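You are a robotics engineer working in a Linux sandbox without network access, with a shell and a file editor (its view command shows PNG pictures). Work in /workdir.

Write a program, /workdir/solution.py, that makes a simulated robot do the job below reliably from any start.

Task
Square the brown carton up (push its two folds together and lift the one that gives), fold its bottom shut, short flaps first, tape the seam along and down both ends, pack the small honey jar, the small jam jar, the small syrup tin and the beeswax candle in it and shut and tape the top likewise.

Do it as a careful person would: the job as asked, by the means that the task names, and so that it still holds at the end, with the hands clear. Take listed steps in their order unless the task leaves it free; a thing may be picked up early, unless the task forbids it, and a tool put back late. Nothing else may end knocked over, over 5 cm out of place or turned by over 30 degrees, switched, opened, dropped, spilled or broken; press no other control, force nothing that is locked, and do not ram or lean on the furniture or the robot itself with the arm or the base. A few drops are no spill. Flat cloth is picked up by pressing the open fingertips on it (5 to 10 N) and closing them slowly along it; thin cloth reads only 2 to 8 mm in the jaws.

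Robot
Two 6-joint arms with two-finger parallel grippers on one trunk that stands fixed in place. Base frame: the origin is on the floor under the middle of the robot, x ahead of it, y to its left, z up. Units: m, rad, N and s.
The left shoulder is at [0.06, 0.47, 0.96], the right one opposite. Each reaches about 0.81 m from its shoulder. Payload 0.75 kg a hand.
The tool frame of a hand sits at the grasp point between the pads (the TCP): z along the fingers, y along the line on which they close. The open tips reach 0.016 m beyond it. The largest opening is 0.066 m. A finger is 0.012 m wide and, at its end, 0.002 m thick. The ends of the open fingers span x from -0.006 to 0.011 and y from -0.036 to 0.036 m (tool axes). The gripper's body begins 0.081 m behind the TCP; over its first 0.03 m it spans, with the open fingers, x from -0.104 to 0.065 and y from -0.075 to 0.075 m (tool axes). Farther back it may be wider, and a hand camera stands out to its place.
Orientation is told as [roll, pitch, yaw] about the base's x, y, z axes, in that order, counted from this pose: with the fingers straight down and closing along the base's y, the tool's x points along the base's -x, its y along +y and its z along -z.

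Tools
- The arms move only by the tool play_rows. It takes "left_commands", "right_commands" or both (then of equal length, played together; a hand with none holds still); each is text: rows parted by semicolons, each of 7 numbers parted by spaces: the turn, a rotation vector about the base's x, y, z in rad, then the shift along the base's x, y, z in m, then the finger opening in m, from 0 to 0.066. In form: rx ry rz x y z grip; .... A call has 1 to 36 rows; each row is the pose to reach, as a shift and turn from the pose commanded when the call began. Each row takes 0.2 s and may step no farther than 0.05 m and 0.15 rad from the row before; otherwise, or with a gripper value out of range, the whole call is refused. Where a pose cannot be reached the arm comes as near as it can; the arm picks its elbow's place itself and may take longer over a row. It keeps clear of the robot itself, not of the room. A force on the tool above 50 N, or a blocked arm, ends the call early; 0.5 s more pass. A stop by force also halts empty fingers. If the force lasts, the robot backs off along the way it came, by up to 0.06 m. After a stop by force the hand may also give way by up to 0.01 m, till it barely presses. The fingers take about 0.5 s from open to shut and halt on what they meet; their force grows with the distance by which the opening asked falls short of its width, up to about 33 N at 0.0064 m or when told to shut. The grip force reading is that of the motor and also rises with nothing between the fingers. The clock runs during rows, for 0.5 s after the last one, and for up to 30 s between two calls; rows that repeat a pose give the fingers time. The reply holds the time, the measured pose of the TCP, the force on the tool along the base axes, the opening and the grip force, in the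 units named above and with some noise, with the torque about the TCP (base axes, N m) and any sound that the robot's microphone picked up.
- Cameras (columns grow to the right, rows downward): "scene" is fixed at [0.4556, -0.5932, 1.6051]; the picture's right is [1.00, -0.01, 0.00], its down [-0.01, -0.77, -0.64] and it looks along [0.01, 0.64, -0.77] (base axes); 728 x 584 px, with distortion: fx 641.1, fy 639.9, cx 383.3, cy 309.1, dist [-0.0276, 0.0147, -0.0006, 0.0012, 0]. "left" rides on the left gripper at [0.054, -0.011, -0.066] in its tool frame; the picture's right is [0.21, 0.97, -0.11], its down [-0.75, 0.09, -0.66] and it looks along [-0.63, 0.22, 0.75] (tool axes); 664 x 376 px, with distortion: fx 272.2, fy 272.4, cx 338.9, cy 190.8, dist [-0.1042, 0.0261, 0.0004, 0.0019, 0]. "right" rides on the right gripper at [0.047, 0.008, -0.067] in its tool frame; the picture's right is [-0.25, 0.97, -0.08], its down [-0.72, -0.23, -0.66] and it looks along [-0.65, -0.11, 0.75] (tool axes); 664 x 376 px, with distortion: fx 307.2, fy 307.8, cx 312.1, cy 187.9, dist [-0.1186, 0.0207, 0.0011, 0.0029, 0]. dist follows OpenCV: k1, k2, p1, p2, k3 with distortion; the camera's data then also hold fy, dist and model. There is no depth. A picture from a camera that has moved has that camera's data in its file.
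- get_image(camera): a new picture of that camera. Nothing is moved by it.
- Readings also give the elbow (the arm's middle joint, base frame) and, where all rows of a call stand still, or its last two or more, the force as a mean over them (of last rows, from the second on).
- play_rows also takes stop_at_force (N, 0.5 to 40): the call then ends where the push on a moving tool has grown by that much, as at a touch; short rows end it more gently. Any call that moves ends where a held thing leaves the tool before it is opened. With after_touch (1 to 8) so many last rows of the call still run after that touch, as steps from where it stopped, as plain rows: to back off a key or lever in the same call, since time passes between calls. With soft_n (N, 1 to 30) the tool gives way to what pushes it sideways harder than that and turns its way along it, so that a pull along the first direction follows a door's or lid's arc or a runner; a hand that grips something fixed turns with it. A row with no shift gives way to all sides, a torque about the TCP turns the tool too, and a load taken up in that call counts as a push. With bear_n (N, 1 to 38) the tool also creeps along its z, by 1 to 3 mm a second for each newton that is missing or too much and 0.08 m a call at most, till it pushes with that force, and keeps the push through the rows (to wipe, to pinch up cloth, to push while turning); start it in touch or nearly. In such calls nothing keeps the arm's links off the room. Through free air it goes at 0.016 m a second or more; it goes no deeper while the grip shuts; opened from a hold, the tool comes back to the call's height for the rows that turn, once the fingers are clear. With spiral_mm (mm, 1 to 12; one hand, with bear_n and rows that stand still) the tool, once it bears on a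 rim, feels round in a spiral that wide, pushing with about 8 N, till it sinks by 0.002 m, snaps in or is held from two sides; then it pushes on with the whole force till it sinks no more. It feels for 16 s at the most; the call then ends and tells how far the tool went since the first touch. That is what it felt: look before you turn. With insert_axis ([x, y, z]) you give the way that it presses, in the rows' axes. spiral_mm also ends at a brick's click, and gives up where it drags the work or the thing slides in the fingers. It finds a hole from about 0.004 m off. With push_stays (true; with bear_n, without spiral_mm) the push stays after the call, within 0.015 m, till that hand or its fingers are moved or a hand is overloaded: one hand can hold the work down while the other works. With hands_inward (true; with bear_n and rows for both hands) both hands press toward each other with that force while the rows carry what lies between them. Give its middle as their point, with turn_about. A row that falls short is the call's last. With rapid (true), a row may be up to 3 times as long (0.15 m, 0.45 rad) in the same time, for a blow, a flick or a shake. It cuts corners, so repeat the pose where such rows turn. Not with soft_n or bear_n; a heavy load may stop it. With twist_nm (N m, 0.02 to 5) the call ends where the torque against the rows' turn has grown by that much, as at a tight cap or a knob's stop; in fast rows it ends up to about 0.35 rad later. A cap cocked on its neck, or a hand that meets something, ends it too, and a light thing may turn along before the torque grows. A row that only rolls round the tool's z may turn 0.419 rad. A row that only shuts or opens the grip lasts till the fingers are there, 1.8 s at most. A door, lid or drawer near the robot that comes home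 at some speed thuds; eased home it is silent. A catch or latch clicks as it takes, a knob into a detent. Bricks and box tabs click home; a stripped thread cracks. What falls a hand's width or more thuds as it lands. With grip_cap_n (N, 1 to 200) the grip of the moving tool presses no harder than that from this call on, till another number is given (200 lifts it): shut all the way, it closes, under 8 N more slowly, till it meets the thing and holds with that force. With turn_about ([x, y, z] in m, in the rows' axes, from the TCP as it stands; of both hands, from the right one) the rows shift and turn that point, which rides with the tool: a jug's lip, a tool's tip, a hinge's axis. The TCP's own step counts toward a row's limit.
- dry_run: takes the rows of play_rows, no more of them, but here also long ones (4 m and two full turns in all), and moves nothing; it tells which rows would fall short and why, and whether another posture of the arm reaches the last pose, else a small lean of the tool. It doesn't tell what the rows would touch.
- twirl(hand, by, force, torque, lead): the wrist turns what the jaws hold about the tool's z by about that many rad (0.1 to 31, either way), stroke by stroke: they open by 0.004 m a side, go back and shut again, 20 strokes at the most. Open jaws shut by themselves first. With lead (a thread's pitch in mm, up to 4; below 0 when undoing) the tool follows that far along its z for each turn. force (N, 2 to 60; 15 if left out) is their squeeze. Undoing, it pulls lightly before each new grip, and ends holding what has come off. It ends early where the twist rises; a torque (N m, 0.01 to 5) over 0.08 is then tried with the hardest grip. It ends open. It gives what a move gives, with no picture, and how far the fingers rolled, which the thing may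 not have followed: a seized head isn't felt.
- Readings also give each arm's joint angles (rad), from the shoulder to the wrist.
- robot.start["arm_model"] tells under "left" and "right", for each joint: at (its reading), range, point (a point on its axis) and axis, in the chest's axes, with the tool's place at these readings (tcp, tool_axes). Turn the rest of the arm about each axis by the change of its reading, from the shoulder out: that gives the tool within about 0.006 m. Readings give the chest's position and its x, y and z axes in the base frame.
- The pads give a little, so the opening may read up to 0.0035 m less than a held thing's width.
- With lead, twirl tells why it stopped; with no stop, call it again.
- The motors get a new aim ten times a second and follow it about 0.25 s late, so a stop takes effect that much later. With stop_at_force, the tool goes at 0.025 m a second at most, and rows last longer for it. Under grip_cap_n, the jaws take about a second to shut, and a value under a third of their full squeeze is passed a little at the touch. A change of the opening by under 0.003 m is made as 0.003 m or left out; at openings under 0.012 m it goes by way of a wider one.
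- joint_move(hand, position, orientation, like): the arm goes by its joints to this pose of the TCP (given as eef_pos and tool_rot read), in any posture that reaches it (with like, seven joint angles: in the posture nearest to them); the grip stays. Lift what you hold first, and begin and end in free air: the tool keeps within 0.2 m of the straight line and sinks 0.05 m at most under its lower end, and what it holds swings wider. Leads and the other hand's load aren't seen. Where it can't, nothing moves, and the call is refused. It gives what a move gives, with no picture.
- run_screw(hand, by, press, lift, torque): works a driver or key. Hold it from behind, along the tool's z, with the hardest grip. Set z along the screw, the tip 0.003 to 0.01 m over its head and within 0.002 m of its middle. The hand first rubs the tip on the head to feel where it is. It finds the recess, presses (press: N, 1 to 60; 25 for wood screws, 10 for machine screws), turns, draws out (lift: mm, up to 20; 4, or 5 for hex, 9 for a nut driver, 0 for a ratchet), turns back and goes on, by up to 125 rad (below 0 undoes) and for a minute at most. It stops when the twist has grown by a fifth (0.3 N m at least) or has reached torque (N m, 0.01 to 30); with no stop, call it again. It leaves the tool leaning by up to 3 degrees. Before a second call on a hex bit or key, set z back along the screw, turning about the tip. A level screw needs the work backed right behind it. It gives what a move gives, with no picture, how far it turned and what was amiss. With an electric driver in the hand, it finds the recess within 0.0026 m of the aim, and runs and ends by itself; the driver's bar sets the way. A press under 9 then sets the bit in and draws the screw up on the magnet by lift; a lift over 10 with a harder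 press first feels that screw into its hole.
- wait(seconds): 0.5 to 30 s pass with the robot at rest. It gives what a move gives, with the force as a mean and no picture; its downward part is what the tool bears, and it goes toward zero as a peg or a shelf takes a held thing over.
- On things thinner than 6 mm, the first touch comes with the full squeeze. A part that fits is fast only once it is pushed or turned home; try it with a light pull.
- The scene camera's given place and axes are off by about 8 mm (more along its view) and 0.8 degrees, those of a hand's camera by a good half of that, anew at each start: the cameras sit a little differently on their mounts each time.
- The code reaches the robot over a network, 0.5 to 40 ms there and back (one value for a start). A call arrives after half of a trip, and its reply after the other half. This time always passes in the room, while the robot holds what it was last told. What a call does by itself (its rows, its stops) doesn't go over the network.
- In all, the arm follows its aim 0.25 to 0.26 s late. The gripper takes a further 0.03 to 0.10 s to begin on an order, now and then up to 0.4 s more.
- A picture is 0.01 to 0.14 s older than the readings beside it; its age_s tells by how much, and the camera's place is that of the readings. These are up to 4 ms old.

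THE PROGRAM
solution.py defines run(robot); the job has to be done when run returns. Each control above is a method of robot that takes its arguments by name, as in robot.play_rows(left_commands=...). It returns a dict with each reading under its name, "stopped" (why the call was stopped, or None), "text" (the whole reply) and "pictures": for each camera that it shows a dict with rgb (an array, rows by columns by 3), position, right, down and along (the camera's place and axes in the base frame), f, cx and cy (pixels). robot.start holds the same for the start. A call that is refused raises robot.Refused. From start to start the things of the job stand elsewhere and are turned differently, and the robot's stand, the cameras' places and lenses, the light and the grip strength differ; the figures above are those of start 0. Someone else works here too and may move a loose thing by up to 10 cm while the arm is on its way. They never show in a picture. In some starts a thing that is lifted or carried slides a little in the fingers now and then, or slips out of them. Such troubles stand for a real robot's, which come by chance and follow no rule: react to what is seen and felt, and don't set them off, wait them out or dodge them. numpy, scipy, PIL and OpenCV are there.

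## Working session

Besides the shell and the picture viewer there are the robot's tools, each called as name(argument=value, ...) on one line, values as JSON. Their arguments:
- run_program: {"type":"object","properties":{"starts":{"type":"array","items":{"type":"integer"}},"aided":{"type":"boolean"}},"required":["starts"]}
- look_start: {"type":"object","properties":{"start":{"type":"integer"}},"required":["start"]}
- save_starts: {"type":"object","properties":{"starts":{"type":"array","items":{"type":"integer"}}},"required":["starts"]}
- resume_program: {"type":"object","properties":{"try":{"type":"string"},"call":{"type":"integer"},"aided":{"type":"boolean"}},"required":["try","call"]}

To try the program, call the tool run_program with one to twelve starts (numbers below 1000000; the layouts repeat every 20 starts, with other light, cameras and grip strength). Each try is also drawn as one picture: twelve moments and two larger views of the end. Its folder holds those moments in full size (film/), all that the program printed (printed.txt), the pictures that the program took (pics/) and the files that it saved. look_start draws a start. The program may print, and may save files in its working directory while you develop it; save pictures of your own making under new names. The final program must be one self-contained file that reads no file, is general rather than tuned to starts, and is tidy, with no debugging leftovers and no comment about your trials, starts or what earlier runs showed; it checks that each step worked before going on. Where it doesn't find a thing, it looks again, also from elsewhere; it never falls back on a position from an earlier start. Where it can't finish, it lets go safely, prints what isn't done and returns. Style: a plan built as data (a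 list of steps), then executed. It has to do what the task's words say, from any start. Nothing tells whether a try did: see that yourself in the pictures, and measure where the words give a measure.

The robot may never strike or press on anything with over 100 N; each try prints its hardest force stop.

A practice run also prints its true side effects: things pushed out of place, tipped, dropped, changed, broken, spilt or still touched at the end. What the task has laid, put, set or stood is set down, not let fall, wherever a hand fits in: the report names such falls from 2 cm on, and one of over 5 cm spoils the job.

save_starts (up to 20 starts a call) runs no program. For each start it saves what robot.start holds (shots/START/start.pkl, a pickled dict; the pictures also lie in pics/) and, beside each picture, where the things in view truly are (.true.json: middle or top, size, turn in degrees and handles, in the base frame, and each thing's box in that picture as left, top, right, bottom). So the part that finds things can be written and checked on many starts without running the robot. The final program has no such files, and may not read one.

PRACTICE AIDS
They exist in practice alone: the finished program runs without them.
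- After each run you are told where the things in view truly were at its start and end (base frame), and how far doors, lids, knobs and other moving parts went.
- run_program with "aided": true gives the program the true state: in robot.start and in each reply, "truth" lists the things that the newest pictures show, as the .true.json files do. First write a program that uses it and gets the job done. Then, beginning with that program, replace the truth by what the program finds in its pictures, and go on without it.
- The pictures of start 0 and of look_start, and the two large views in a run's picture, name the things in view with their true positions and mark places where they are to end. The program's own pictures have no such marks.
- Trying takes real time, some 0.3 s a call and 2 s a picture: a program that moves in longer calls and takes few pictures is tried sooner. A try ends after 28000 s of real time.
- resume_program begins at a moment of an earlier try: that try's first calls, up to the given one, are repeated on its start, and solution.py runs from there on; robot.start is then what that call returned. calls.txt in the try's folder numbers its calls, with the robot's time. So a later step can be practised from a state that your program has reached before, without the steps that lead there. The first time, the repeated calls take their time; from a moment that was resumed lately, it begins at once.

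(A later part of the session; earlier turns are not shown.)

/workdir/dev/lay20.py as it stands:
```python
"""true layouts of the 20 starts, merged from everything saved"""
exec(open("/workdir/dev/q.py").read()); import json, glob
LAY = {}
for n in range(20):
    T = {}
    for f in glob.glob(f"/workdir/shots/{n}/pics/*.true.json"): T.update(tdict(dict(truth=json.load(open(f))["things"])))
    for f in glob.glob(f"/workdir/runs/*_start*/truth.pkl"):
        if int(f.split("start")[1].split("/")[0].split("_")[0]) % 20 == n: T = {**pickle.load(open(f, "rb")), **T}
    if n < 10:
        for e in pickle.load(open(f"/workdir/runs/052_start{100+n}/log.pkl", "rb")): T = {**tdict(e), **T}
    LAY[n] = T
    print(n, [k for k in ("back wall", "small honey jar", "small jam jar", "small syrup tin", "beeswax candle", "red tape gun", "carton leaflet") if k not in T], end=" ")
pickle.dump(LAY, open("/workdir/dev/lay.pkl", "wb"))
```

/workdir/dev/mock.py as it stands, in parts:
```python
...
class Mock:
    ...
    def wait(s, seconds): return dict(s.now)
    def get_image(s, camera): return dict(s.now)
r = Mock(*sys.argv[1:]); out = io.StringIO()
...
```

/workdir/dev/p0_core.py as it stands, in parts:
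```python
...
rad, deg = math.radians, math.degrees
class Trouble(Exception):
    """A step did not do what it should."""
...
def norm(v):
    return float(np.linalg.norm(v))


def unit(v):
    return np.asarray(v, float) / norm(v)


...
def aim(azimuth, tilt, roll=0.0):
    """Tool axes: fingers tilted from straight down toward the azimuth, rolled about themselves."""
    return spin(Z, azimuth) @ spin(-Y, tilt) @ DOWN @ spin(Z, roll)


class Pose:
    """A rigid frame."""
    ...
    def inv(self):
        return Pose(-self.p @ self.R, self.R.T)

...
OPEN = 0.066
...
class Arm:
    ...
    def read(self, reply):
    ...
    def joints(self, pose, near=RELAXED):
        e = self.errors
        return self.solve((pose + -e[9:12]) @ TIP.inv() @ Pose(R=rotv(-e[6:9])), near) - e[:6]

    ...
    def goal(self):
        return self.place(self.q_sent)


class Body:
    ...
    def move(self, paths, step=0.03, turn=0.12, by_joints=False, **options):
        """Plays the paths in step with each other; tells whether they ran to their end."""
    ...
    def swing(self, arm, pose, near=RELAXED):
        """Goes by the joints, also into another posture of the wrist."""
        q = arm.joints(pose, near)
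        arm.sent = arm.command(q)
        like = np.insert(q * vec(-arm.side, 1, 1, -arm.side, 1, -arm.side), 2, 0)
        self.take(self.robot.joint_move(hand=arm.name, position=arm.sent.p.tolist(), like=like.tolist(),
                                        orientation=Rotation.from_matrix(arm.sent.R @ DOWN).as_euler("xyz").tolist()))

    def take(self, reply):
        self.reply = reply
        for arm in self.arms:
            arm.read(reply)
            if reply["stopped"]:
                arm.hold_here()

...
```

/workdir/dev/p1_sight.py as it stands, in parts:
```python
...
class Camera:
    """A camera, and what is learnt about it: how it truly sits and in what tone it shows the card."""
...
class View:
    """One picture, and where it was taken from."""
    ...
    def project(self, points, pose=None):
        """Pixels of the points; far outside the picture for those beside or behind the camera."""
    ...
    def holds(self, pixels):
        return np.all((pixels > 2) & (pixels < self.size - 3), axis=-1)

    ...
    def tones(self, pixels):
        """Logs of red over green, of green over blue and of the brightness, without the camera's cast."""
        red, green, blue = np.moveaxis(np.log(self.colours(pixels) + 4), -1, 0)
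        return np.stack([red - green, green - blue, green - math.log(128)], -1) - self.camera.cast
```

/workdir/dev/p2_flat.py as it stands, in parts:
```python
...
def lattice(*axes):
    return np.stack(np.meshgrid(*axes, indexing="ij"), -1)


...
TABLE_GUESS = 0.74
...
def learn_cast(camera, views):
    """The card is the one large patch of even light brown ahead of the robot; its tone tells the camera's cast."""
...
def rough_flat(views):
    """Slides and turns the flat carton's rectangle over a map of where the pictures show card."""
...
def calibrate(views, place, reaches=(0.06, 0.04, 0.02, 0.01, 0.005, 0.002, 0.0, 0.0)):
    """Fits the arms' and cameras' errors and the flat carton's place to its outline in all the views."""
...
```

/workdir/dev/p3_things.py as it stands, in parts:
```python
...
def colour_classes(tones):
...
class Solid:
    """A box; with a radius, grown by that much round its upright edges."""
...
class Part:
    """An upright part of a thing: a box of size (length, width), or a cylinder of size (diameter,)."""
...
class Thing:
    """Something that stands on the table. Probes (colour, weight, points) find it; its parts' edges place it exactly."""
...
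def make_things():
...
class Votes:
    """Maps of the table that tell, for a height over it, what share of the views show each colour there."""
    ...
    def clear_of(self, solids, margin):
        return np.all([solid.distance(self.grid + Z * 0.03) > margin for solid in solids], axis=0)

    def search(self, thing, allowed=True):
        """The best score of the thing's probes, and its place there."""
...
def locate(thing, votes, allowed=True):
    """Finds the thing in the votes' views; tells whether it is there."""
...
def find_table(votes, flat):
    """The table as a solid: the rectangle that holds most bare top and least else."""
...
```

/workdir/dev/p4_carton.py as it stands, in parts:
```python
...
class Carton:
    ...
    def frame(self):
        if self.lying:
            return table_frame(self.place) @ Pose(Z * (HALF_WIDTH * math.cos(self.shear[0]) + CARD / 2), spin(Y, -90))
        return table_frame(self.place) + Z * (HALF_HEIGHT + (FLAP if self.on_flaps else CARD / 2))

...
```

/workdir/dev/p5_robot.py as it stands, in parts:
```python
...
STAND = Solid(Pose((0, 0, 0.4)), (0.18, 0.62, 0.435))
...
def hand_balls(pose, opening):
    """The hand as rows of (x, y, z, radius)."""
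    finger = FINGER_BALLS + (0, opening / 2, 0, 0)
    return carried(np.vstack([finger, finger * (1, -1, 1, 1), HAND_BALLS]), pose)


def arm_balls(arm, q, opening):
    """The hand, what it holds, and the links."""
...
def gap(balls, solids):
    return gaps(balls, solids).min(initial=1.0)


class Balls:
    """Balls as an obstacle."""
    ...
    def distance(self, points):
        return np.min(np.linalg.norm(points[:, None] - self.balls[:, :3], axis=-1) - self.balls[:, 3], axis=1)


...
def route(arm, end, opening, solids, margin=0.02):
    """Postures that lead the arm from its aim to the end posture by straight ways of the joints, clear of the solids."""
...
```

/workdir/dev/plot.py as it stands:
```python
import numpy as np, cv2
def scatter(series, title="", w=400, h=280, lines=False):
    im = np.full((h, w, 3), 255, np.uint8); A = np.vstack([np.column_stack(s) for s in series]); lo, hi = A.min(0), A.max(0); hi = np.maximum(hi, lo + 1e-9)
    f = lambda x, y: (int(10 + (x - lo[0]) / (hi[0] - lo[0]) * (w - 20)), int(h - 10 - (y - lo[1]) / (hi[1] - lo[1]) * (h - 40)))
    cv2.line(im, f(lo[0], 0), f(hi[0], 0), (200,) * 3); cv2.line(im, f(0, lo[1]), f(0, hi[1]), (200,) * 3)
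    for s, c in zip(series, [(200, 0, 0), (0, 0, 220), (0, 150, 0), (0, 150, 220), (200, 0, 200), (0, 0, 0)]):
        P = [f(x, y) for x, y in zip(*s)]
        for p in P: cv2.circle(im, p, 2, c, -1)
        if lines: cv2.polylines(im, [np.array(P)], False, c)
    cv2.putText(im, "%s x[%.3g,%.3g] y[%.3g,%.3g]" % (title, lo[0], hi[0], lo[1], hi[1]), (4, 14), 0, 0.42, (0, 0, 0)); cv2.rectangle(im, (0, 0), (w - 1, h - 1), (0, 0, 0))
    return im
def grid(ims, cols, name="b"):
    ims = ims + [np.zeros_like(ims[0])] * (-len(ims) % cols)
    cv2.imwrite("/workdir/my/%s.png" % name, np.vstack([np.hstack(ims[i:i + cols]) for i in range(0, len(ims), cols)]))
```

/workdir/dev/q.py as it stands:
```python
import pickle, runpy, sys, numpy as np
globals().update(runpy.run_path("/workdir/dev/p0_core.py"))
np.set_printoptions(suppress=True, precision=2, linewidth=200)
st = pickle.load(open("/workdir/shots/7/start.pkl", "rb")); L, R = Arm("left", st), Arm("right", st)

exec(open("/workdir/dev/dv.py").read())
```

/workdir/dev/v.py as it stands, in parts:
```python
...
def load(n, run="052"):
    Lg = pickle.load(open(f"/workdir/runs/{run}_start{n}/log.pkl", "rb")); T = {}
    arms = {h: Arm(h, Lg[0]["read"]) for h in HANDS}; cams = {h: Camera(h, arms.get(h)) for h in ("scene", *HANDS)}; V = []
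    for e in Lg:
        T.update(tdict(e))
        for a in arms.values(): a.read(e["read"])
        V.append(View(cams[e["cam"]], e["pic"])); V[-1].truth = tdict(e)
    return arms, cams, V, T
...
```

```bash
cd /workdir/dev; cat > p6_work.py <<'E'


# ---------------------------------------------------------------- the worker

# Places from which the left hand looks (x, y, z, azimuth, tilt, roll); the right hand's are their mirror images.
HIGH_LOOKS = ((0.26, 0.33, 1.03, 0, 0, 0), (0.40, 0.30, 1.03, 0, 0, 0), (0.53, 0.32, 1.04, 0, 5, 0), (0.54, 0.50, 1.04, 0, 10, 0),
              (0.42, 0.56, 1.03, 0, 0, 0), (0.30, 0.44, 1.03, 20, 10, 0), (0.25, 0.57, 1.05, 20, 0, 0))
LOW_LOOKS = ((0.27, 0.07, 0.95, 10, 45, 135), (0.40, 0.18, 0.94, -50, 30, 90), (0.53, 0.15, 0.94, -90, 30, 90),
             (0.47, 0.19, 0.93, -130, 60, -90), (0.33, 0.17, 0.93, -90, 60, -90), (0.41, 0.07, 0.93, -90, 45, -135),
             (0.39, -0.02, 0.94, -30, 15, -90))
REST = (0.28, 0.44, 1.03, 0, 0, 0)


def mirrored(arm, x, y, z, azimuth, tilt, roll):
    return Pose((x, y * arm.side, z), aim(azimuth * arm.side, tilt, roll * arm.side))


class Worker(Body):
    """The robot together with what it knows of the table."""

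    def __init__(self, robot):
        super().__init__(robot)
        self.cameras = {arm: Camera(arm.name, arm) for arm in self.arms}
        self.cameras["scene"] = Camera("scene")
        self.items, self.gun, self.leaflet = make_things()
        self.flat = Thing("flat carton", [], [Part((0.274, 0.41), 0, 0.013, 0, -0.085)])
        self.carton = None
        self.table = Solid(Pose((0.6, 0, TABLE_GUESS - 0.4)), (0.4, 0.8, 0.4))
        self.level = TABLE_GUESS

    def other(self, arm):
        return self.right if arm is self.left else self.left

    def look(self, *eyes):
        cameras = [self.cameras[eye] for eye in eyes if eye in self.cameras]
        return [View(camera, self.robot.get_image(camera=camera.name)["pictures"][camera.name]) for camera in cameras]

    def obstacles(self, *but):
        things = (*self.items, self.gun, self.leaflet, self.flat, self.carton)
        return ([STAND] + [self.table] * (self.table not in but)
                + [solid for thing in things if thing and thing.place is not None and thing not in but for solid in thing.solids()])

    def go(self, paths, **options):
        """Moves along paths that nothing should stop."""
        if not self.move(paths, **options):
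            raise Trouble(f"the move was stopped ({self.reply['stopped']})")

    def travel(self, arm, pose, opening=None, but=(), pace=1.0):
        """Brings one hand to the pose through free air."""
        opening = arm.grip if opening is None else opening
        other = self.other(arm)
        solids = self.obstacles(*but) + [Balls(arm_balls(other, other.q, other.width))]
        way = route(arm, arm.joints(pose, arm.q_sent), max(opening, arm.width), solids)
        if way is None:
            raise Trouble(f"the {arm.name} hand finds no free way")
        path = [(arm.place(q), opening) for q in way]
        self.go({arm: path + path[-1:]}, by_joints=True, step=0.045 * pace, turn=0.14 * pace)

    def survey(self):
        """Looks the table over, calibrates arms and cameras on the flat carton and finds everything."""
        for arm in self.arms:
            self.swing(arm, mirrored(arm, *HIGH_LOOKS[0]))
        views = []
        for number, place in enumerate(HIGH_LOOKS):
            self.go({arm: [(mirrored(arm, *place), OPEN)] * 2 for arm in self.arms}, by_joints=True, step=0.045, turn=0.14)
            views += self.look(*self.arms, *["scene"] * (number % 3 == 0))
        votes = Votes(views, self.level)
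        locate(self.leaflet, votes, votes.grid[..., 0] > 0.5)
        for arm in self.arms:
            for place in (*LOW_LOOKS, REST):
                pose = mirrored(arm, *place)
                if gap(hand_balls(pose, OPEN), self.obstacles()) > 0.04:
                    self.travel(arm, pose)
                    views += self.look(arm)
        for camera in self.cameras.values():
            learn_cast(camera, [view for view in views if view.camera is camera])
        score, place = rough_flat(views)
        if score < 0.15:
            raise Trouble("the flat carton is not to be seen")
        edges, misses = calibrate(views, place)
        if len(misses) < 600 or np.median(np.abs(misses)) > 0.4:
            raise Trouble("the pictures disagree about the flat carton")
        if max(len(points) for view, (points, _, _) in zip(views, edges) if not view.camera.arm) < 55:
            del self.cameras["scene"]
            views = [view for view in views if view.camera.arm]
        self.flat.place, self.level = place, place[2]
        votes = Votes(views, self.level)
        self.table = find_table(votes, self.flat.frame)
        self.leaflet.place = None
        self.find([self.leaflet], votes)
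        self.find([self.gun], votes)
        self.find(self.items, votes)
        self.views = views

    def find(self, things, votes):
        """Places the things, the plainest first; returns those that are not to be seen."""
        missing, waiting = [], list(things)
        while waiting:
            allowed = (votes.clear_of(self.obstacles(self.table, self.flat, *waiting), 0.02)
                       & (self.table.distance(votes.grid - Z * 0.1) < 0))
            thing = max(waiting, key=lambda thing: votes.search(thing, allowed)[0])
            waiting.remove(thing)
            if not locate(thing, votes, allowed):
                missing.append(thing)
        return missing
E
cat > dj.py <<'E'


# ======== dev harness
import pickle, io, glob, os, time, traceback
np.set_printoptions(suppress=True, linewidth=200, precision=3)
def tdict(r): return {t["name"].replace("brown carton ", ""): t for t in (r.get("truth") or [])}
def flat_frame(T):
    a = np.array(T["back wall"]["pivot"]); b = np.array(T["left wall"]["centre"])
    ey = unit((b - a) * [1, 1, 0]); ex = np.cross(ey, Z); o = a + ey * 0.29; o[2] = a[2] - 0.0095
    return Pose(o, np.column_stack([ex, ey, Z]))
def ints(v): return "(" + ",".join("%d" % round(x) for x in v) + ")"
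class Pk(pickle.Pickler):
    def persistent_id(s, o):
        if isinstance(o, type) and globals().get(o.__name__) is o and o.__module__ == Pose.__module__: return o.__name__
        if isinstance(o, Spy): return "robot"
class Unpk(pickle.Unpickler):
    def persistent_load(s, n): return None if n == "robot" else globals()[n]
def dumps(o):
    f = io.BytesIO(); Pk(f).dump(o); return f.getvalue()
def loads(b): return Unpk(io.BytesIO(b)).load()
def records(path):
    with open(path, "rb") as f:
        while True:
            try: yield pickle.load(f)
            except EOFError: return
class Spy:
    """wraps the robot: keeps the truth, logs the pictures"""
    def __init__(s, robot): s.r = robot; s.start = robot.start; s.Refused = robot.Refused; s.T = tdict(robot.start); s.first = dict(s.T); s.n = 0; s.fresh = {}
    def __getattr__(s, name):
        def call(**k):
            r = getattr(s.r, name)(**k); s.n += 1; s.fresh = tdict(r); s.T.update(s.fresh); s.first = {**s.T, **s.first}; s.last = r
            if name != "get_image":
                odd = [l for l in r["text"].split("\n") if not l.startswith(("clock", "left_", "right_", "chest", "left joints", "right joints", "stops so"))]
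                if odd: note("TEXT", s.n, " | ".join(odd)[:200])
            return r
        return call
def note(*a):
    with open("notes.txt", "a") as f: print(*a, file=f)
def harness(Base):
    class DevJob(Base):
        def __init__(s, robot):
            super().__init__(Spy(robot)); s.M = Pose(); s.tag = "start"; s.done = []
            if robot.start["clock"] > 0.5:
                key = np.r_[robot.start["left_eef_pos"], robot.start["right_eef_pos"]]; best = (9, None)
                for f in sorted(glob.glob("/workdir/runs/*/marks.pkl"))[::-1][:80]:
                    for st in records(f):
                        d = norm(st["key"] - key) + 0.00002 * abs(st["clock"] - robot.start["clock"])
                        if d < best[0]: best = (d, st, f)
                spy = s.robot; s.__dict__.update(loads(best[1]["state"])); s.robot = spy; spy.T = {**best[1]["T"], **spy.T}; s.take(dict(robot.start, stopped=None))
                print("resumed", best[2].split("/")[-2], best[1]["tag"], "%.4f" % best[0])
        def state(s): return dumps({k: v for k, v in s.__dict__.items() if k not in ("robot", "reply", "views")})
        def mark(s, tag):
            note("MARK", tag, "call", s.robot.n, "t=%.1f" % s.reply["clock"]); s.tag = tag
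            pickle.dump(dict(tag=tag, n=s.robot.n, clock=s.reply["clock"], key=np.r_[s.reply["left_eef_pos"], s.reply["right_eef_pos"]], state=s.state(), T=s.robot.T, reply={k: v for k, v in s.reply.items() if k != "pictures"}), open("marks.pkl", "ab"))
        def look(s, *eyes):
            views = []
            for eye in eyes:
                for v in super().look(eye):
                    views.append(v); p = s.robot.last["pictures"][v.camera.name]
                    pickle.dump(dict(n=s.robot.n, tag=s.tag, cam=v.camera.name, pic={k: x for k, x in p.items() if k != "rgb"}, T=dict(s.robot.T), fresh=list(s.robot.fresh), state=s.state()), open("looks.pkl", "ab"))
            return views
        def true(s, name): return next((t for k, t in s.robot.T.items() if name in k), None)
        def err(s, th):
            t = s.true(th.name)
            if th.place is None: return th.name[:2] + " MISS%.2f" % getattr(th, "score", 0)
            if not t: return th.name[:2] + "?"
            e = th.frame.inv() @ (s.M @ np.array(t["centre"])) * 1000; e[2] = (deg(th.place[3]) - t["yaw"] + 90) % 180 - 90
            return "%s%.2f/%d%s" % (th.name[:2], th.score, getattr(th, "support", 0), ints(e if len(th.yaws) > 1 else e[:2]))
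        def survey(s):
            super().survey()
            if "back wall" in s.robot.T:
                s.M = s.flat.frame @ flat_frame(s.robot.T).inv(); pickle.dump(s.robot.first, open("truth.pkl", "wb"))
                note(ints((s.M @ s.flat.frame.p - s.flat.frame.p) * 1000), ints(s.table.half[:2] * 200), "scene" in s.cameras, *[s.err(t) for t in (s.gun, *s.items)])
        def angles(s):
            return " ".join("%s=%.0f" % ("".join(w[0] if w != "back" else "k" for w in n.split()[:2]), t["now"]) for n, t in sorted(s.robot.T.items()) if "now" in t and abs(t["now"]) > 1.6 and n not in ("back wall", "right wall"))
        def say(s, tag="", arms=None, F=Pose()):
            note(tag, *["%s%s e%s F%s" % (a.name[0].upper(), ints(F.inv() @ a.pose.p * 1000), ints((a.pose.p - a.goal.p) @ F.R * 1000), ints(a.force @ F.R)) for a in (s.arms if arms is None else arms)], s.angles())
    return DevJob
E
cat > e31.py <<'E'
def run(robot):
    j = harness(Worker)(robot); j.survey(); j.mark("survey")
E
./mk p0_core.py p1_sight.py p2_flat.py p3_things.py p4_carton.py p5_robot.py p6_work.py dj.py e31.py; sed -i 's/def get_image(s, camera): return dict(s.now)/def get_image(s, camera): return dict(s.start)/' mock.py; python3 mock.py 12
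```

```text
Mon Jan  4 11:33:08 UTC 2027

[(1087, 'j = harness(Worker)(robot); j.survey(); j.mark("survey")'), (1077, 'super().survey()'), (984, 'raise Trouble("the pictures disagree about the flat carton")')] Trouble('the pictures disagree about the flat carton')
```

run_program(starts=[110,111,112,113,115,117,118,119], aided=true)

```text
start 110: the program ran to its end; ended at 66 s after 58 calls; force stops 0; side effects: none; picture: runs/053_start110/film.png
truly, at the start (base frame, m): small honey jar middle [0.551, -0.329, 0.773], turned -87.0 degrees; brown carton inside top [0.389, 0.01, 0.827], turned -101.0 degrees; small jam jar middle [0.328, 0.307, 0.77], turned -108.0 degrees; small syrup tin middle [0.553, 0.255, 0.774], turned 112.0 degrees; beeswax candle middle [0.384, -0.319, 0.768], turned -48.0 degrees; brown carton left bottom flap middle [0.351, 0.054, 0.747], turned to 0.0 degrees (shut 90.0, open 0.0); brown carton front bottom flap middle [0.34, 0.02, 0.741], turned to 0.0 degrees (shut 90.0, open 0.0); brown carton left wall middle [0.439, 0.036, 0.747], turned to 2.0 degrees (shut 90.0, open 0.0); brown carton back bottom flap middle [0.307, -0.147, 0.75], turned to 0.0 degrees (shut 90.0, open 0.0); brown carton right bottom flap middle [0.303, -0.182, 0.744], turned to -0.0 degrees (shut 90.0, open 0.0); brown carton back wall middle [0.399, -0.165, 0.75], turned to 178.0 degrees (shut 90.0, open 0.0); brown carton left top flap middle [0.527, 0.018, 0.747], turned to 0.0 degrees (shut 90.0, open 0.0); brown carton right wall middle [0.392, -0.2, 0.744], turned to 2.0 degrees (shut 90.0, open 0.0); brown carton front top flap middle [0.524, -0.017, 0.741], turned to 0.0 degrees (shut 90.0, open 0.0); brown carton back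 top flap middle [0.491, -0.184, 0.75], turned to 0.0 degrees (shut 90.0, open 0.0); brown carton right top flap middle [0.48, -0.217, 0.744], turned to -0.0 degrees (shut 90.0, open 0.0)
truly, at the end (base frame, m): brown carton middle [0.432, 0.001, 0.741], turned -101.0 degrees; small honey jar middle [0.551, -0.329, 0.773], turned -87.0 degrees; brown carton inside top [0.389, 0.01, 0.827], turned -101.0 degrees; small jam jar middle [0.328, 0.307, 0.77], turned -108.0 degrees; small syrup tin middle [0.553, 0.255, 0.774], turned 112.0 degrees; beeswax candle middle [0.384, -0.319, 0.768], turned -48.0 degrees; red tape gun middle [0.409, -0.478, 0.768], turned -16.0 degrees; brown carton right bottom flap middle [0.303, -0.182, 0.744], turned to -0.0 degrees (shut 90.0, open 0.0); brown carton right wall middle [0.392, -0.2, 0.744], turned to 2.0 degrees (shut 90.0, open 0.0); brown carton back bottom flap middle [0.307, -0.147, 0.75], turned to 0.0 degrees (shut 90.0, open 0.0); brown carton back wall middle [0.399, -0.165, 0.75], turned to 178.0 degrees (shut 90.0, open 0.0); brown carton back top flap middle [0.491, -0.184, 0.75], turned to 0.0 degrees (shut 90.0, open 0.0)
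truly, parts that move: brown carton left bottom flap turns from 90 (shut) to 0 (open) degrees: 0 at the start, 0 to 0 on the way, 0 at the end; brown carton front bottom flap turns from 90 (shut) to 0 (open) degrees: 0 at the start, 0 to 0 on the way, 0 at the end; brown carton left wall turns from 90 (shut) to 0 (open) degrees: 2 at the start, 2 to 2 on the way, 2 at the end; brown carton back bottom flap turns from 90 (shut) to 0 (open) degrees: 0 at the start, 0 to 0 on the way, 0 at the end; brown carton right bottom flap turns from 90 (shut) to 0 (open) degrees: -0 at the start, -0 to -0 on the way, -0 at the end; brown carton back wall turns from 90 (shut) to 0 (open) degrees: 178 at the start, 178 to 178 on the way, 178 at the end; brown carton left top flap turns from 90 (shut) to 0 (open) degrees: 0 at the start, 0 to 0 on the way, 0 at the end; brown carton right wall turns from 90 (shut) to 0 (open) degrees: 2 at the start, 2 to 2 on the way, 2 at the end

start 111: the program ran to its end; ended at 66 s after 58 calls; force stops 0; side effects: none; picture: runs/053_start111/film.png
truly, at the start (base frame, m): brown carton middle [0.381, -0.037, 0.746], turned -85.0 degrees; small honey jar middle [0.366, -0.355, 0.779], turned -151.0 degrees; brown carton inside top [0.337, -0.04, 0.833], turned -85.0 degrees; small jam jar middle [0.637, -0.384, 0.776], turned 58.0 degrees; small syrup tin middle [0.475, 0.291, 0.78], turned 8.0 degrees; beeswax candle middle [0.436, 0.157, 0.773], turned 2.0 degrees; brown carton back wall middle [0.395, -0.206, 0.756], turned to 178.0 degrees (shut 90.0, open 0.0); brown carton back bottom flap middle [0.301, -0.214, 0.756], turned to 0.0 degrees (shut 90.0, open 0.0); brown carton back top flap middle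 [0.488, -0.198, 0.756], turned to 0.0 degrees (shut 90.0, open 0.0); brown carton front bottom flap middle [0.288, -0.044, 0.746], turned to 0.0 degrees (shut 90.0, open 0.0); brown carton left wall middle [0.378, -0.002, 0.753], turned to 2.0 degrees (shut 90.0, open 0.0); brown carton left bottom flap middle [0.289, -0.009, 0.753], turned to 0.0 degrees (shut 90.0, open 0.0); brown carton front top flap middle [0.475, -0.029, 0.746], turned to 0.0 degrees (shut 90.0, open 0.0); brown carton left top flap middle [0.468, 0.006, 0.753], turned to 0.0 degrees (shut 90.0, open 0.0); carton leaflet middle [0.73, -0.112, 0.877], turned -106.0 degrees; red tape gun middle [0.387, -0.531, 0.774], turned -10.0 degrees
truly, at the end (base frame, m): brown carton middle [0.381, -0.037, 0.746], turned -85.0 degrees; small honey jar middle [0.366, -0.355, 0.779], turned -151.0 degrees; brown carton inside top [0.337, -0.04, 0.833], turned -85.0 degrees; small jam jar middle [0.637, -0.384, 0.776], turned 58.0 degrees; small syrup tin middle [0.475, 0.291, 0.78], turned 8.0 degrees; beeswax candle middle [0.436, 0.157, 0.773], turned 2.0 degrees; red tape gun middle [0.387, -0.531, 0.774], turned -10.0 degrees; brown carton right bottom flap middle [0.308, -0.248, 0.749], turned to -0.0 degrees (shut 90.0, open 0.0); brown carton back bottom flap middle [0.301, -0.214, 0.756], turned to 0.0 degrees (shut 90.0, open 0.0); brown carton back wall middle [0.395, -0.206, 0.756], turned to 178.0 degrees (shut 90.0, open 0.0); brown carton back top flap middle [0.488, -0.198, 0.756], turned to 0.0 degrees (shut 90.0, open 0.0)
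truly, parts that move: brown carton back wall turns from 90 (shut) to 0 (open) degrees: 178 at the start, 178 to 178 on the way, 178 at the end; brown carton back bottom flap turns from 90 (shut) to 0 (open) degrees: 0 at the start, 0 to 0 on the way, 0 at the end; brown carton back top flap turns from 90 (shut) to 0 (open) degrees: 0 at the start, 0 to 0 on the way, 0 at the end; brown carton front bottom flap turns from 90 (shut) to 0 (open) degrees: 0 at the start, 0 to 0 on the way, 0 at the end; brown carton left wall turns from 90 (shut) to 0 (open) degrees: 2 at the start, 2 to 2 on the way, 2 at the end; brown carton left bottom flap turns from 90 (shut) to 0 (open) degrees: 0 at the start, 0 to 0 on the way, 0 at the end; brown carton front top flap turns from 90 (shut) to 0 (open) degrees: 0 at the start, 0 to 0 on the way, 0 at the end; brown carton left top flap turns from 90 (shut) to 0 (open) degrees: 0 at the start, 0 to 0 on the way, 0 at the end

start 112: the program ran to its end; ended at 65 s after 58 calls; force stops 0; side effects: none; picture: runs/053_start112/film.png
truly, at the start (base frame, m): brown carton middle [0.47, -0.013, 0.735], turned -87.0 degrees; small honey jar middle [0.598, 0.182, 0.767], turned -10.0 degrees; brown carton inside top [0.426, -0.016, 0.822], turned -87.0 degrees; small jam jar middle [0.678, -0.378, 0.764], turned 4.0 degrees; small syrup tin middle [0.472, -0.345, 0.769], turned -77.0 degrees; beeswax candle middle [0.684, 0.157, 0.763], turned -61.0 degrees; brown carton back bottom flap middle [0.387, -0.189, 0.745], turned to 0.0 degrees (shut 90.0, open 0.0); brown carton back wall middle [0.48, -0.183, 0.745], turned to 178.0 degrees (shut 90.0, open 0.0); brown carton left bottom flap middle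 [0.378, 0.016, 0.742], turned to 0.0 degrees (shut 90.0, open 0.0); brown carton front bottom flap middle [0.377, -0.019, 0.735], turned to 0.0 degrees (shut 90.0, open 0.0); brown carton left wall middle [0.468, 0.022, 0.742], turned to 2.0 degrees (shut 90.0, open 0.0); brown carton back top flap middle [0.574, -0.177, 0.745], turned to 0.0 degrees (shut 90.0, open 0.0); brown carton left top flap middle [0.558, 0.027, 0.742], turned to 0.0 degrees (shut 90.0, open 0.0); brown carton front top flap middle [0.564, -0.008, 0.735], turned to 0.0 degrees (shut 90.0, open 0.0)
truly, at the end (base frame, m): brown carton middle [0.47, -0.013, 0.735], turned -87.0 degrees; small honey jar middle [0.598, 0.182, 0.767], turned -10.0 degrees; brown carton inside top [0.426, -0.016, 0.822], turned -87.0 degrees; small jam jar middle [0.678, -0.378, 0.764], turned 4.0 degrees; small syrup tin middle [0.472, -0.345, 0.769], turned -77.0 degrees; beeswax candle middle [0.684, 0.157, 0.763], turned -61.0 degrees; brown carton right bottom flap middle [0.393, -0.223, 0.738], turned to -0.0 degrees (shut 90.0, open 0.0); brown carton back bottom flap middle [0.387, -0.189, 0.745], turned to 0.0 degrees (shut 90.0, open 0.0); red tape gun middle [0.601, -0.524, 0.762], turned 54.0 degrees; brown carton back wall middle [0.48, -0.183, 0.745], turned to 178.0 degrees (shut 90.0, open 0.0)
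truly, parts that move: brown carton back bottom flap turns from 90 (shut) to 0 (open) degrees: 0 at the start, 0 to 0 on the way, 0 at the end; brown carton back wall turns from 90 (shut) to 0 (open) degrees: 178 at the start, 178 to 178 on the way, 178 at the end; brown carton left bottom flap turns from 90 (shut) to 0 (open) degrees: 0 at the start, 0 to 0 on the way, 0 at the end; brown carton front bottom flap turns from 90 (shut) to 0 (open) degrees: 0 at the start, 0 to 0 on the way, 0 at the end; brown carton left wall turns from 90 (shut) to 0 (open) degrees: 2 at the start, 2 to 2 on the way, 2 at the end; brown carton back top flap turns from 90 (shut) to 0 (open) degrees: 0 at the start, 0 to 0 on the way, 0 at the end; brown carton left top flap turns from 90 (shut) to 0 (open) degrees: 0 at the start, 0 to 0 on the way, 0 at the end; brown carton front top flap turns from 90 (shut) to 0 (open) degrees: 0 at the start, 0 to 0 on the way, 0 at the end

start 113: the program ran to its end; ended at 64 s after 58 calls; force stops 0; side effects: none; picture: runs/053_start113/film.png
truly, at the start (base frame, m): brown carton middle [0.444, 0.042, 0.735], turned -107.0 degrees; small honey jar middle [0.374, -0.336, 0.767], turned 171.0 degrees; brown carton inside top [0.402, 0.055, 0.821], turned -107.0 degrees; small jam jar middle [0.673, -0.358, 0.764], turned -95.0 degrees; small syrup tin middle [0.667, 0.221, 0.768], turned -142.0 degrees; beeswax candle middle [0.449, 0.247, 0.763], turned 96.0 degrees; brown carton back bottom flap middle [0.305, -0.094, 0.745], turned to 0.0 degrees (shut 90.0, open 0.0); brown carton left bottom flap middle [0.368, 0.101, 0.742], turned to 0.0 degrees (shut 90.0, open 0.0); brown carton back wall middle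 [0.395, -0.121, 0.745], turned to 178.0 degrees (shut 90.0, open 0.0); brown carton front bottom flap middle [0.355, 0.069, 0.735], turned to 0.0 degrees (shut 90.0, open 0.0); brown carton left wall middle [0.455, 0.075, 0.742], turned to 2.0 degrees (shut 90.0, open 0.0); brown carton back top flap middle [0.485, -0.148, 0.745], turned to 0.0 degrees (shut 90.0, open 0.0); brown carton left top flap middle [0.541, 0.049, 0.742], turned to 0.0 degrees (shut 90.0, open 0.0); brown carton front top flap middle [0.534, 0.014, 0.735], turned to 0.0 degrees (shut 90.0, open 0.0)
truly, at the end (base frame, m): brown carton middle [0.444, 0.042, 0.735], turned -107.0 degrees; small honey jar middle [0.374, -0.336, 0.767], turned 171.0 degrees; small jam jar middle [0.673, -0.358, 0.764], turned -95.0 degrees; small syrup tin middle [0.667, 0.221, 0.768], turned -142.0 degrees; beeswax candle middle [0.449, 0.247, 0.763], turned 96.0 degrees; red tape gun middle [0.496, -0.505, 0.762], turned -41.0 degrees; brown carton right wall middle [0.385, -0.155, 0.738], turned to 2.0 degrees (shut 90.0, open 0.0); brown carton right bottom flap middle [0.299, -0.128, 0.738], turned to -0.0 degrees (shut 90.0, open 0.0); brown carton right top flap middle [0.471, -0.181, 0.738], turned to -0.0 degrees (shut 90.0, open 0.0)
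truly, parts that move: brown carton back bottom flap turns from 90 (shut) to 0 (open) degrees: 0 at the start, 0 to 0 on the way, 0 at the end; brown carton left bottom flap turns from 90 (shut) to 0 (open) degrees: 0 at the start, 0 to 0 on the way, 0 at the end; brown carton back wall turns from 90 (shut) to 0 (open) degrees: 178 at the start, 178 to 178 on the way, 178 at the end; brown carton front bottom flap turns from 90 (shut) to 0 (open) degrees: 0 at the start, 0 to 0 on the way, 0 at the end; brown carton left wall turns from 90 (shut) to 0 (open) degrees: 2 at the start, 2 to 2 on the way, 2 at the end; brown carton back top flap turns from 90 (shut) to 0 (open) degrees: 0 at the start, 0 to 0 on the way, 0 at the end; brown carton left top flap turns from 90 (shut) to 0 (open) degrees: 0 at the start, 0 to 0 on the way, 0 at the end; brown carton front top flap turns from 90 (shut) to 0 (open) degrees: 0 at the start, 0 to 0 on the way, 0 at the end

start 115: the program ran to its end; ended at 64 s after 58 calls; force stops 0; side effects: none; picture: runs/053_start115/film.png
truly, at the start (base frame, m): brown carton middle [0.446, -0.018, 0.733], turned -98.0 degrees; small honey jar middle [0.365, -0.369, 0.765], turned -106.0 degrees; brown carton inside top [0.402, -0.012, 0.82], turned -98.0 degrees; small jam jar middle [0.65, 0.203, 0.762], turned -90.0 degrees; small syrup tin middle [0.668, -0.295, 0.767], turned -20.0 degrees; beeswax candle middle [0.511, 0.196, 0.761], turned -111.0 degrees; brown carton left bottom flap middle [0.362, 0.03, 0.74], turned to 0.0 degrees (shut 90.0, open 0.0); brown carton back wall middle [0.421, -0.186, 0.743], turned to 178.0 degrees (shut 90.0, open 0.0); brown carton back bottom flap middle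 [0.328, -0.173, 0.743], turned to 0.0 degrees (shut 90.0, open 0.0); brown carton front bottom flap middle [0.353, -0.004, 0.733], turned to 0.0 degrees (shut 90.0, open 0.0); brown carton left wall middle [0.451, 0.016, 0.74], turned to 2.0 degrees (shut 90.0, open 0.0); brown carton back top flap middle [0.514, -0.2, 0.743], turned to 0.0 degrees (shut 90.0, open 0.0); brown carton left top flap middle [0.54, 0.003, 0.74], turned to 0.0 degrees (shut 90.0, open 0.0); brown carton front top flap middle [0.539, -0.032, 0.733], turned to 0.0 degrees (shut 90.0, open 0.0)
truly, at the end (base frame, m): brown carton middle [0.446, -0.018, 0.733], turned -98.0 degrees; small honey jar middle [0.365, -0.369, 0.765], turned -106.0 degrees; small jam jar middle [0.65, 0.203, 0.762], turned -90.0 degrees; small syrup tin middle [0.668, -0.295, 0.767], turned -20.0 degrees; beeswax candle middle [0.511, 0.196, 0.761], turned -111.0 degrees; brown carton right bottom flap middle [0.327, -0.208, 0.736], turned to -0.0 degrees (shut 90.0, open 0.0); brown carton right wall middle [0.416, -0.221, 0.736], turned to 2.0 degrees (shut 90.0, open 0.0); brown carton back bottom flap middle [0.328, -0.173, 0.743], turned to 0.0 degrees (shut 90.0, open 0.0); brown carton back wall middle [0.421, -0.186, 0.743], turned to 178.0 degrees (shut 90.0, open 0.0); red tape gun middle [0.595, -0.528, 0.76], turned -40.0 degrees
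truly, parts that move: brown carton left bottom flap turns from 90 (shut) to 0 (open) degrees: 0 at the start, 0 to 0 on the way, 0 at the end; brown carton back wall turns from 90 (shut) to 0 (open) degrees: 178 at the start, 178 to 178 on the way, 178 at the end; brown carton back bottom flap turns from 90 (shut) to 0 (open) degrees: 0 at the start, 0 to 0 on the way, 0 at the end; brown carton front bottom flap turns from 90 (shut) to 0 (open) degrees: 0 at the start, 0 to 0 on the way, 0 at the end; brown carton left wall turns from 90 (shut) to 0 (open) degrees: 2 at the start, 2 to 2 on the way, 2 at the end; brown carton back top flap turns from 90 (shut) to 0 (open) degrees: 0 at the start, 0 to 0 on the way, 0 at the end; brown carton left top flap turns from 90 (shut) to 0 (open) degrees: 0 at the start, 0 to 0 on the way, 0 at the end; brown carton front top flap turns from 90 (shut) to 0 (open) degrees: 0 at the start, 0 to 0 on the way, 0 at the end

start 117: the program ran to its end; ended at 66 s after 58 calls; force stops 0; side effects: none; picture: runs/053_start117/film.png
truly, at the start (base frame, m): brown carton middle [0.462, -0.03, 0.736], turned -112.0 degrees; small honey jar middle [0.543, 0.199, 0.768], turned -14.0 degrees; brown carton inside top [0.42, -0.013, 0.823], turned -112.0 degrees; small jam jar middle [0.362, -0.368, 0.765], turned 153.0 degrees; small syrup tin middle [0.6, -0.336, 0.77], turned 118.0 degrees; beeswax candle middle [0.634, 0.213, 0.762], turned -167.0 degrees; brown carton back bottom flap middle [0.311, -0.152, 0.746], turned to 0.0 degrees (shut 90.0, open 0.0); brown carton right bottom flap middle [0.301, -0.186, 0.739], turned to -0.0 degrees (shut 90.0, open 0.0); brown carton back wall middle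 [0.398, -0.188, 0.746], turned to 178.0 degrees (shut 90.0, open 0.0); brown carton front bottom flap middle [0.375, 0.005, 0.736], turned to 0.0 degrees (shut 90.0, open 0.0); brown carton left bottom flap middle [0.392, 0.036, 0.743], turned to 0.0 degrees (shut 90.0, open 0.0); brown carton left wall middle [0.475, 0.002, 0.743], turned to 2.0 degrees (shut 90.0, open 0.0); brown carton back top flap middle [0.485, -0.223, 0.746], turned to 0.0 degrees (shut 90.0, open 0.0); brown carton front top flap middle [0.549, -0.066, 0.736], turned to 0.0 degrees (shut 90.0, open 0.0)
truly, at the end (base frame, m): brown carton middle [0.462, -0.03, 0.736], turned -112.0 degrees; brown carton inside top [0.42, -0.013, 0.823], turned -112.0 degrees; small jam jar middle [0.362, -0.368, 0.765], turned 153.0 degrees; small syrup tin middle [0.6, -0.336, 0.77], turned 118.0 degrees; beeswax candle middle [0.634, 0.213, 0.762], turned -167.0 degrees; brown carton right wall middle [0.384, -0.22, 0.739], turned to 2.0 degrees (shut 90.0, open 0.0); brown carton right bottom flap middle [0.301, -0.186, 0.739], turned to -0.0 degrees (shut 90.0, open 0.0); brown carton right top flap middle [0.468, -0.254, 0.739], turned to -0.0 degrees (shut 90.0, open 0.0); brown carton back wall middle [0.398, -0.188, 0.746], turned to 178.0 degrees (shut 90.0, open 0.0); brown carton back bottom flap middle [0.311, -0.152, 0.746], turned to 0.0 degrees (shut 90.0, open 0.0); red tape gun middle [0.539, -0.539, 0.763], turned -24.0 degrees; brown carton back top flap middle [0.485, -0.223, 0.746], turned to 0.0 degrees (shut 90.0, open 0.0)
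truly, parts that move: brown carton back bottom flap turns from 90 (shut) to 0 (open) degrees: 0 at the start, 0 to 0 on the way, 0 at the end; brown carton right bottom flap turns from 90 (shut) to 0 (open) degrees: -0 at the start, -0 to -0 on the way, -0 at the end; brown carton back wall turns from 90 (shut) to 0 (open) degrees: 178 at the start, 178 to 178 on the way, 178 at the end; brown carton front bottom flap turns from 90 (shut) to 0 (open) degrees: 0 at the start, 0 to 0 on the way, 0 at the end; brown carton left bottom flap turns from 90 (shut) to 0 (open) degrees: 0 at the start, 0 to 0 on the way, 0 at the end; brown carton left wall turns from 90 (shut) to 0 (open) degrees: 2 at the start, 2 to 2 on the way, 2 at the end; brown carton back top flap turns from 90 (shut) to 0 (open) degrees: 0 at the start, 0 to 0 on the way, 0 at the end; brown carton front top flap turns from 90 (shut) to 0 (open) degrees: 0 at the start, 0 to 0 on the way, 0 at the end

start 118: the program ran to its end; ended at 65 s after 58 calls; force stops 0; side effects: none; picture: runs/053_start118/film.png
truly, at the start (base frame, m): brown carton middle [0.432, 0.033, 0.738], turned -85.0 degrees; small honey jar middle [0.64, 0.286, 0.771], turned -42.0 degrees; brown carton inside top [0.388, 0.029, 0.825], turned -85.0 degrees; small jam jar middle [0.405, -0.379, 0.768], turned -94.0 degrees; small syrup tin middle [0.581, -0.296, 0.772], turned 60.0 degrees; beeswax candle middle [0.412, 0.337, 0.765], turned 126.0 degrees; brown carton left bottom flap middle [0.339, 0.06, 0.745], turned to 0.0 degrees (shut 90.0, open 0.0); brown carton back bottom flap middle [0.354, -0.145, 0.748], turned to 0.0 degrees (shut 90.0, open 0.0); brown carton left wall middle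 [0.429, 0.068, 0.745], turned to 2.0 degrees (shut 90.0, open 0.0); brown carton front bottom flap middle [0.339, 0.024, 0.738], turned to 0.0 degrees (shut 90.0, open 0.0); brown carton back wall middle [0.448, -0.136, 0.748], turned to 178.0 degrees (shut 90.0, open 0.0); brown carton left top flap middle [0.519, 0.076, 0.745], turned to 0.0 degrees (shut 90.0, open 0.0); brown carton front top flap middle [0.526, 0.041, 0.738], turned to 0.0 degrees (shut 90.0, open 0.0); brown carton back top flap middle [0.541, -0.128, 0.748], turned to 0.0 degrees (shut 90.0, open 0.0)
truly, at the end (base frame, m): brown carton middle [0.432, 0.033, 0.738], turned -85.0 degrees; small honey jar middle [0.64, 0.286, 0.771], turned -42.0 degrees; brown carton inside top [0.388, 0.029, 0.825], turned -85.0 degrees; small jam jar middle [0.405, -0.379, 0.768], turned -94.0 degrees; small syrup tin middle [0.581, -0.296, 0.772], turned 60.0 degrees; beeswax candle middle [0.412, 0.337, 0.765], turned 126.0 degrees; brown carton right bottom flap middle [0.361, -0.179, 0.741], turned to -0.0 degrees (shut 90.0, open 0.0); red tape gun middle [0.576, -0.479, 0.766], turned 47.0 degrees; brown carton back bottom flap middle [0.354, -0.145, 0.748], turned to 0.0 degrees (shut 90.0, open 0.0); brown carton right wall middle [0.451, -0.171, 0.741], turned to 2.0 degrees (shut 90.0, open 0.0)
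truly, parts that move: brown carton left bottom flap turns from 90 (shut) to 0 (open) degrees: 0 at the start, 0 to 0 on the way, 0 at the end; brown carton back bottom flap turns from 90 (shut) to 0 (open) degrees: 0 at the start, 0 to 0 on the way, 0 at the end; brown carton left wall turns from 90 (shut) to 0 (open) degrees: 2 at the start, 2 to 2 on the way, 2 at the end; brown carton front bottom flap turns from 90 (shut) to 0 (open) degrees: 0 at the start, 0 to 0 on the way, 0 at the end; brown carton back wall turns from 90 (shut) to 0 (open) degrees: 178 at the start, 178 to 178 on the way, 178 at the end; brown carton left top flap turns from 90 (shut) to 0 (open) degrees: 0 at the start, 0 to 0 on the way, 0 at the end; brown carton front top flap turns from 90 (shut) to 0 (open) degrees: 0 at the start, 0 to 0 on the way, 0 at the end; brown carton back top flap turns from 90 (shut) to 0 (open) degrees: 0 at the start, 0 to 0 on the way, 0 at the end

start 119: the program ran to its end; ended at 64 s after 58 calls; force stops 0; side effects: none; picture: runs/053_start119/film.png
truly, at the start (base frame, m): brown carton middle [0.483, 0.007, 0.74], turned -115.0 degrees; small honey jar middle [0.467, 0.236, 0.772], turned -171.0 degrees; brown carton inside top [0.442, 0.026, 0.827], turned -115.0 degrees; small jam jar middle [0.536, 0.163, 0.769], turned -10.0 degrees; small syrup tin middle [0.555, -0.388, 0.774], turned 31.0 degrees; beeswax candle middle [0.41, -0.324, 0.768], turned -176.0 degrees; brown carton left bottom flap middle [0.416, 0.077, 0.747], turned to 0.0 degrees (shut 90.0, open 0.0); brown carton back bottom flap middle [0.326, -0.107, 0.75], turned to 0.0 degrees (shut 90.0, open 0.0); brown carton front bottom flap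 middle [0.398, 0.047, 0.74], turned to 0.0 degrees (shut 90.0, open 0.0); brown carton back wall middle [0.411, -0.147, 0.75], turned to 178.0 degrees (shut 90.0, open 0.0); brown carton left wall middle [0.498, 0.039, 0.747], turned to 2.0 degrees (shut 90.0, open 0.0); brown carton back top flap middle [0.496, -0.187, 0.75], turned to 0.0 degrees (shut 90.0, open 0.0); brown carton left top flap middle [0.579, 0.001, 0.747], turned to 0.0 degrees (shut 90.0, open 0.0); brown carton front top flap middle [0.568, -0.033, 0.74], turned to 0.0 degrees (shut 90.0, open 0.0)
truly, at the end (base frame, m): brown carton middle [0.483, 0.007, 0.74], turned -115.0 degrees; small honey jar middle [0.467, 0.236, 0.772], turned -171.0 degrees; brown carton inside top [0.442, 0.026, 0.827], turned -115.0 degrees; small jam jar middle [0.536, 0.163, 0.769], turned -10.0 degrees; small syrup tin middle [0.555, -0.388, 0.774], turned 31.0 degrees; beeswax candle middle [0.41, -0.324, 0.768], turned -176.0 degrees; red tape gun middle [0.449, -0.518, 0.767], turned 41.0 degrees; brown carton right wall middle [0.396, -0.179, 0.743], turned to 2.0 degrees (shut 90.0, open 0.0); brown carton right top flap middle [0.477, -0.217, 0.743], turned to -0.0 degrees (shut 90.0, open 0.0); brown carton right bottom flap middle [0.314, -0.141, 0.743], turned to -0.0 degrees (shut 90.0, open 0.0); brown carton back wall middle [0.411, -0.147, 0.75], turned to 178.0 degrees (shut 90.0, open 0.0); brown carton back top flap middle [0.496, -0.187, 0.75], turned to 0.0 degrees (shut 90.0, open 0.0); brown carton back bottom flap middle [0.326, -0.107, 0.75], turned to 0.0 degrees (shut 90.0, open 0.0)
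truly, parts that move: brown carton left bottom flap turns from 90 (shut) to 0 (open) degrees: 0 at the start, 0 to 0 on the way, 0 at the end; brown carton back bottom flap turns from 90 (shut) to 0 (open) degrees: 0 at the start, 0 to 0 on the way, 0 at the end; brown carton front bottom flap turns from 90 (shut) to 0 (open) degrees: 0 at the start, 0 to 0 on the way, 0 at the end; brown carton back wall turns from 90 (shut) to 0 (open) degrees: 178 at the start, 178 to 178 on the way, 178 at the end; brown carton left wall turns from 90 (shut) to 0 (open) degrees: 2 at the start, 2 to 2 on the way, 2 at the end; brown carton back top flap turns from 90 (shut) to 0 (open) degrees: 0 at the start, 0 to 0 on the way, 0 at the end; brown carton left top flap turns from 90 (shut) to 0 (open) degrees: 0 at the start, 0 to 0 on the way, 0 at the end; brown carton front top flap turns from 90 (shut) to 0 (open) degrees: 0 at the start, 0 to 0 on the way, 0 at the end
```

```bash
cd /workdir; for d in runs/053_*; do echo -n "${d##*start} "; head -1 $d/notes.txt; done; tail -2 runs/053_start110/calls.txt; tail -1 runs/053_start110/notes.txt; ls runs/053_start110/pics | tail -2; cd dev; python3 lay20.py
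```

```text
110 (6,0,1) (69,120) True ta0.79/693(0,0,1) ho0.62/152(167,-7) ja0.66/112(3,1) sy0.83/266(0,-1,1) ca0.33/52(-164,-4)
111 (5,-1,0) (70,120) True ta0.77/642(0,0,0) ho0.56/14(-202,-801) ja0.68/98(-3,2) sy0.68/212(3,0,0) ca0.62/32(36,569)
112 (-2,-2,-1) (60,120) True ta0.83/902(0,0,1) ho0.67/281(0,0) ja0.84/117(-1,3) sy0.60/131(-2,0,-6) ca0.74/187(0,1)
113 (-5,2,0) (67,120) True ta0.82/706(0,-1,0) ho0.47/69(1,18) ja0.40/53(216,170) sy0.60/217(0,0,3) ca0.80/168(-1,0)
115 (3,-2,-1) (67,121) True ta0.85/868(0,0,0) ho0.54/172(-2,1) ja0.40/86(-4,3) sy0.80/312(0,0,-3) ca0.67/174(-1,0)
117 (9,8,1) (70,121) True ta0.82/759(-2,1,1) ho0.60/143(-2,-5) ja0.36/61(-159,197) sy0.78/224(1,2,2) ca0.67/170(0,0)
118 (4,-1,-2) (69,121) True ta0.77/597(1,-1,0) ho0.60/183(-3,1) ja0.57/119(2,-1) sy0.84/257(0,0,-3) ca0.79/236(-1,0)
119 (2,0,0) (68,120) False ta0.63/651(0,1,1) ho0.66/182(1,2) ja0.47/90(1,-3) sy0.77/196(-1,1,-2) ca0.48/163(-1,1)
57 65.5 s play_rows
58 65.5 s get_image
MARK survey call 58 t=65.5
066_right.json
066_right.png
0 ['carton leaflet'] 1 [] 2 [] 3 [] 4 [] 5 [] 6 [] 7 [] 8 [] 9 [] 10 [] 11 [] 12 [] 13 [] 14 ['carton leaflet'] 15 [] 16 [] 17 [] 18 [] 19 [] 
```

```bash
cd /workdir/dev; cat > w.py <<'E'
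"""offline: loads all parts + harness; looks(run_dir) rebuilds the views"""
import glob as _g, os as _o, sys
for _f in sorted(_g.glob("/workdir/dev/p[0-9]_*.py")) + ["/workdir/dev/dj.py"]: exec(compile(open(_f).read(), _f, "exec"))
from plot import grid
def rdir(run, n=""): return sorted(_g.glob(f"/workdir/runs/{run:03d}_*{n}"))[0]
class State: pass
def state(blob):
    j = object.__new__(globals().get("Job", Worker)); j.__dict__.update(loads(blob)); return j
def looks(d, j=None, tags=None):
    """views of a run, tied to the cameras of state j (default: last mark)"""
    j = j or state(list(records(d + "/marks.pkl"))[-1]["state"]); cams = {c.name: c for c in j.cameras.values()}; out = []
    files = [f for f in sorted(_g.glob(d + "/pics/*.png"), key=lambda f: int(_o.path.basename(f).split("_")[0]))]; R = list(records(d + "/looks.pkl")); files = files[-len(R):]
    for r, f in zip(R, files):
        if r["cam"] not in cams or (tags and r["tag"] not in tags): continue
        assert r["cam"] in f
        then = state(r["state"]); c = cams[r["cam"]]
        if c.arm: a = getattr(then, c.name); keep = c.arm.reading, c.arm.q; c.arm.reading, c.arm.q = a.reading, a.q
        v = View(c, dict(r["pic"], rgb=cv2.imread(f)[..., ::-1].copy())); v.then, v.T, v.tag, v.n, v.fresh = then, r["T"], r["tag"], r["n"], r["fresh"]; out.append(v)
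        if c.arm: c.arm.reading, c.arm.q = keep
    return j, out
def draw(v, P=(), col=(0, 255, 0), im=None, s=1, px=False):
    if im is None: im = cv2.resize(v.rgb[..., ::-1], None, fx=s, fy=s, interpolation=cv2.INTER_CUBIC if s > 1 else cv2.INTER_AREA)
    if len(P):
        for u in (P if px else v.project(np.reshape(P, (-1, 3)))):
            if v.holds(u): cv2.circle(im, tuple((((u + .5) * s - .5) * 16).astype(int)), 16, col, -1, cv2.LINE_AA, 4)
    return im
def patch(v, im, c, r=0.05, size=100):
    k = r * v.focus[0] / (v.pose.inv() @ c)[2]; u = v.project(c); h = size / 2
    return cv2.warpAffine(im, np.array([[k / h, 0, u[0] - k], [0, k / h, u[1] - k]]), (size, size), flags=cv2.WARP_INVERSE_MAP | cv2.INTER_LINEAR)
E
cat > c1.py <<'E'
exec(open("w.py").read()); out = []
for n, name in ((110, "candle"), (110, "honey"), (111, "candle"), (111, "honey"), (113, "jam"), (117, "jam")):
    j, V = looks(rdir(53, n)); t = [t for k, t in V[-1].T.items() if name in k][0]; c = j.M @ np.array(t["centre"])
    vs = [v for v in V if v.holds(v.project(c))][:18]; a = []; b = []
    for v in vs:
        C = colour_classes(v.tones(lattice(np.arange(v.size[0]), np.arange(v.size[1])).transpose(1, 0, 2))); im = np.full_like(v.rgb, 90)
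        for k, col in dict(red=(0, 0, 255), yellow=(0, 255, 255), green=(0, 200, 0), white=(255,) * 3, robot=(0, 0, 0)).items(): im[C[k]] = col
        a.append(patch(v, v.rgb[..., ::-1], c, size=70)); b.append(patch(v, im, c, size=70))
    pad = [np.zeros((70, 70, 3), np.uint8)] * (18 - len(a)); out += a + pad + b + pad
grid(out, 18)
E
python3 c1.py
```

```text
(no output)
```

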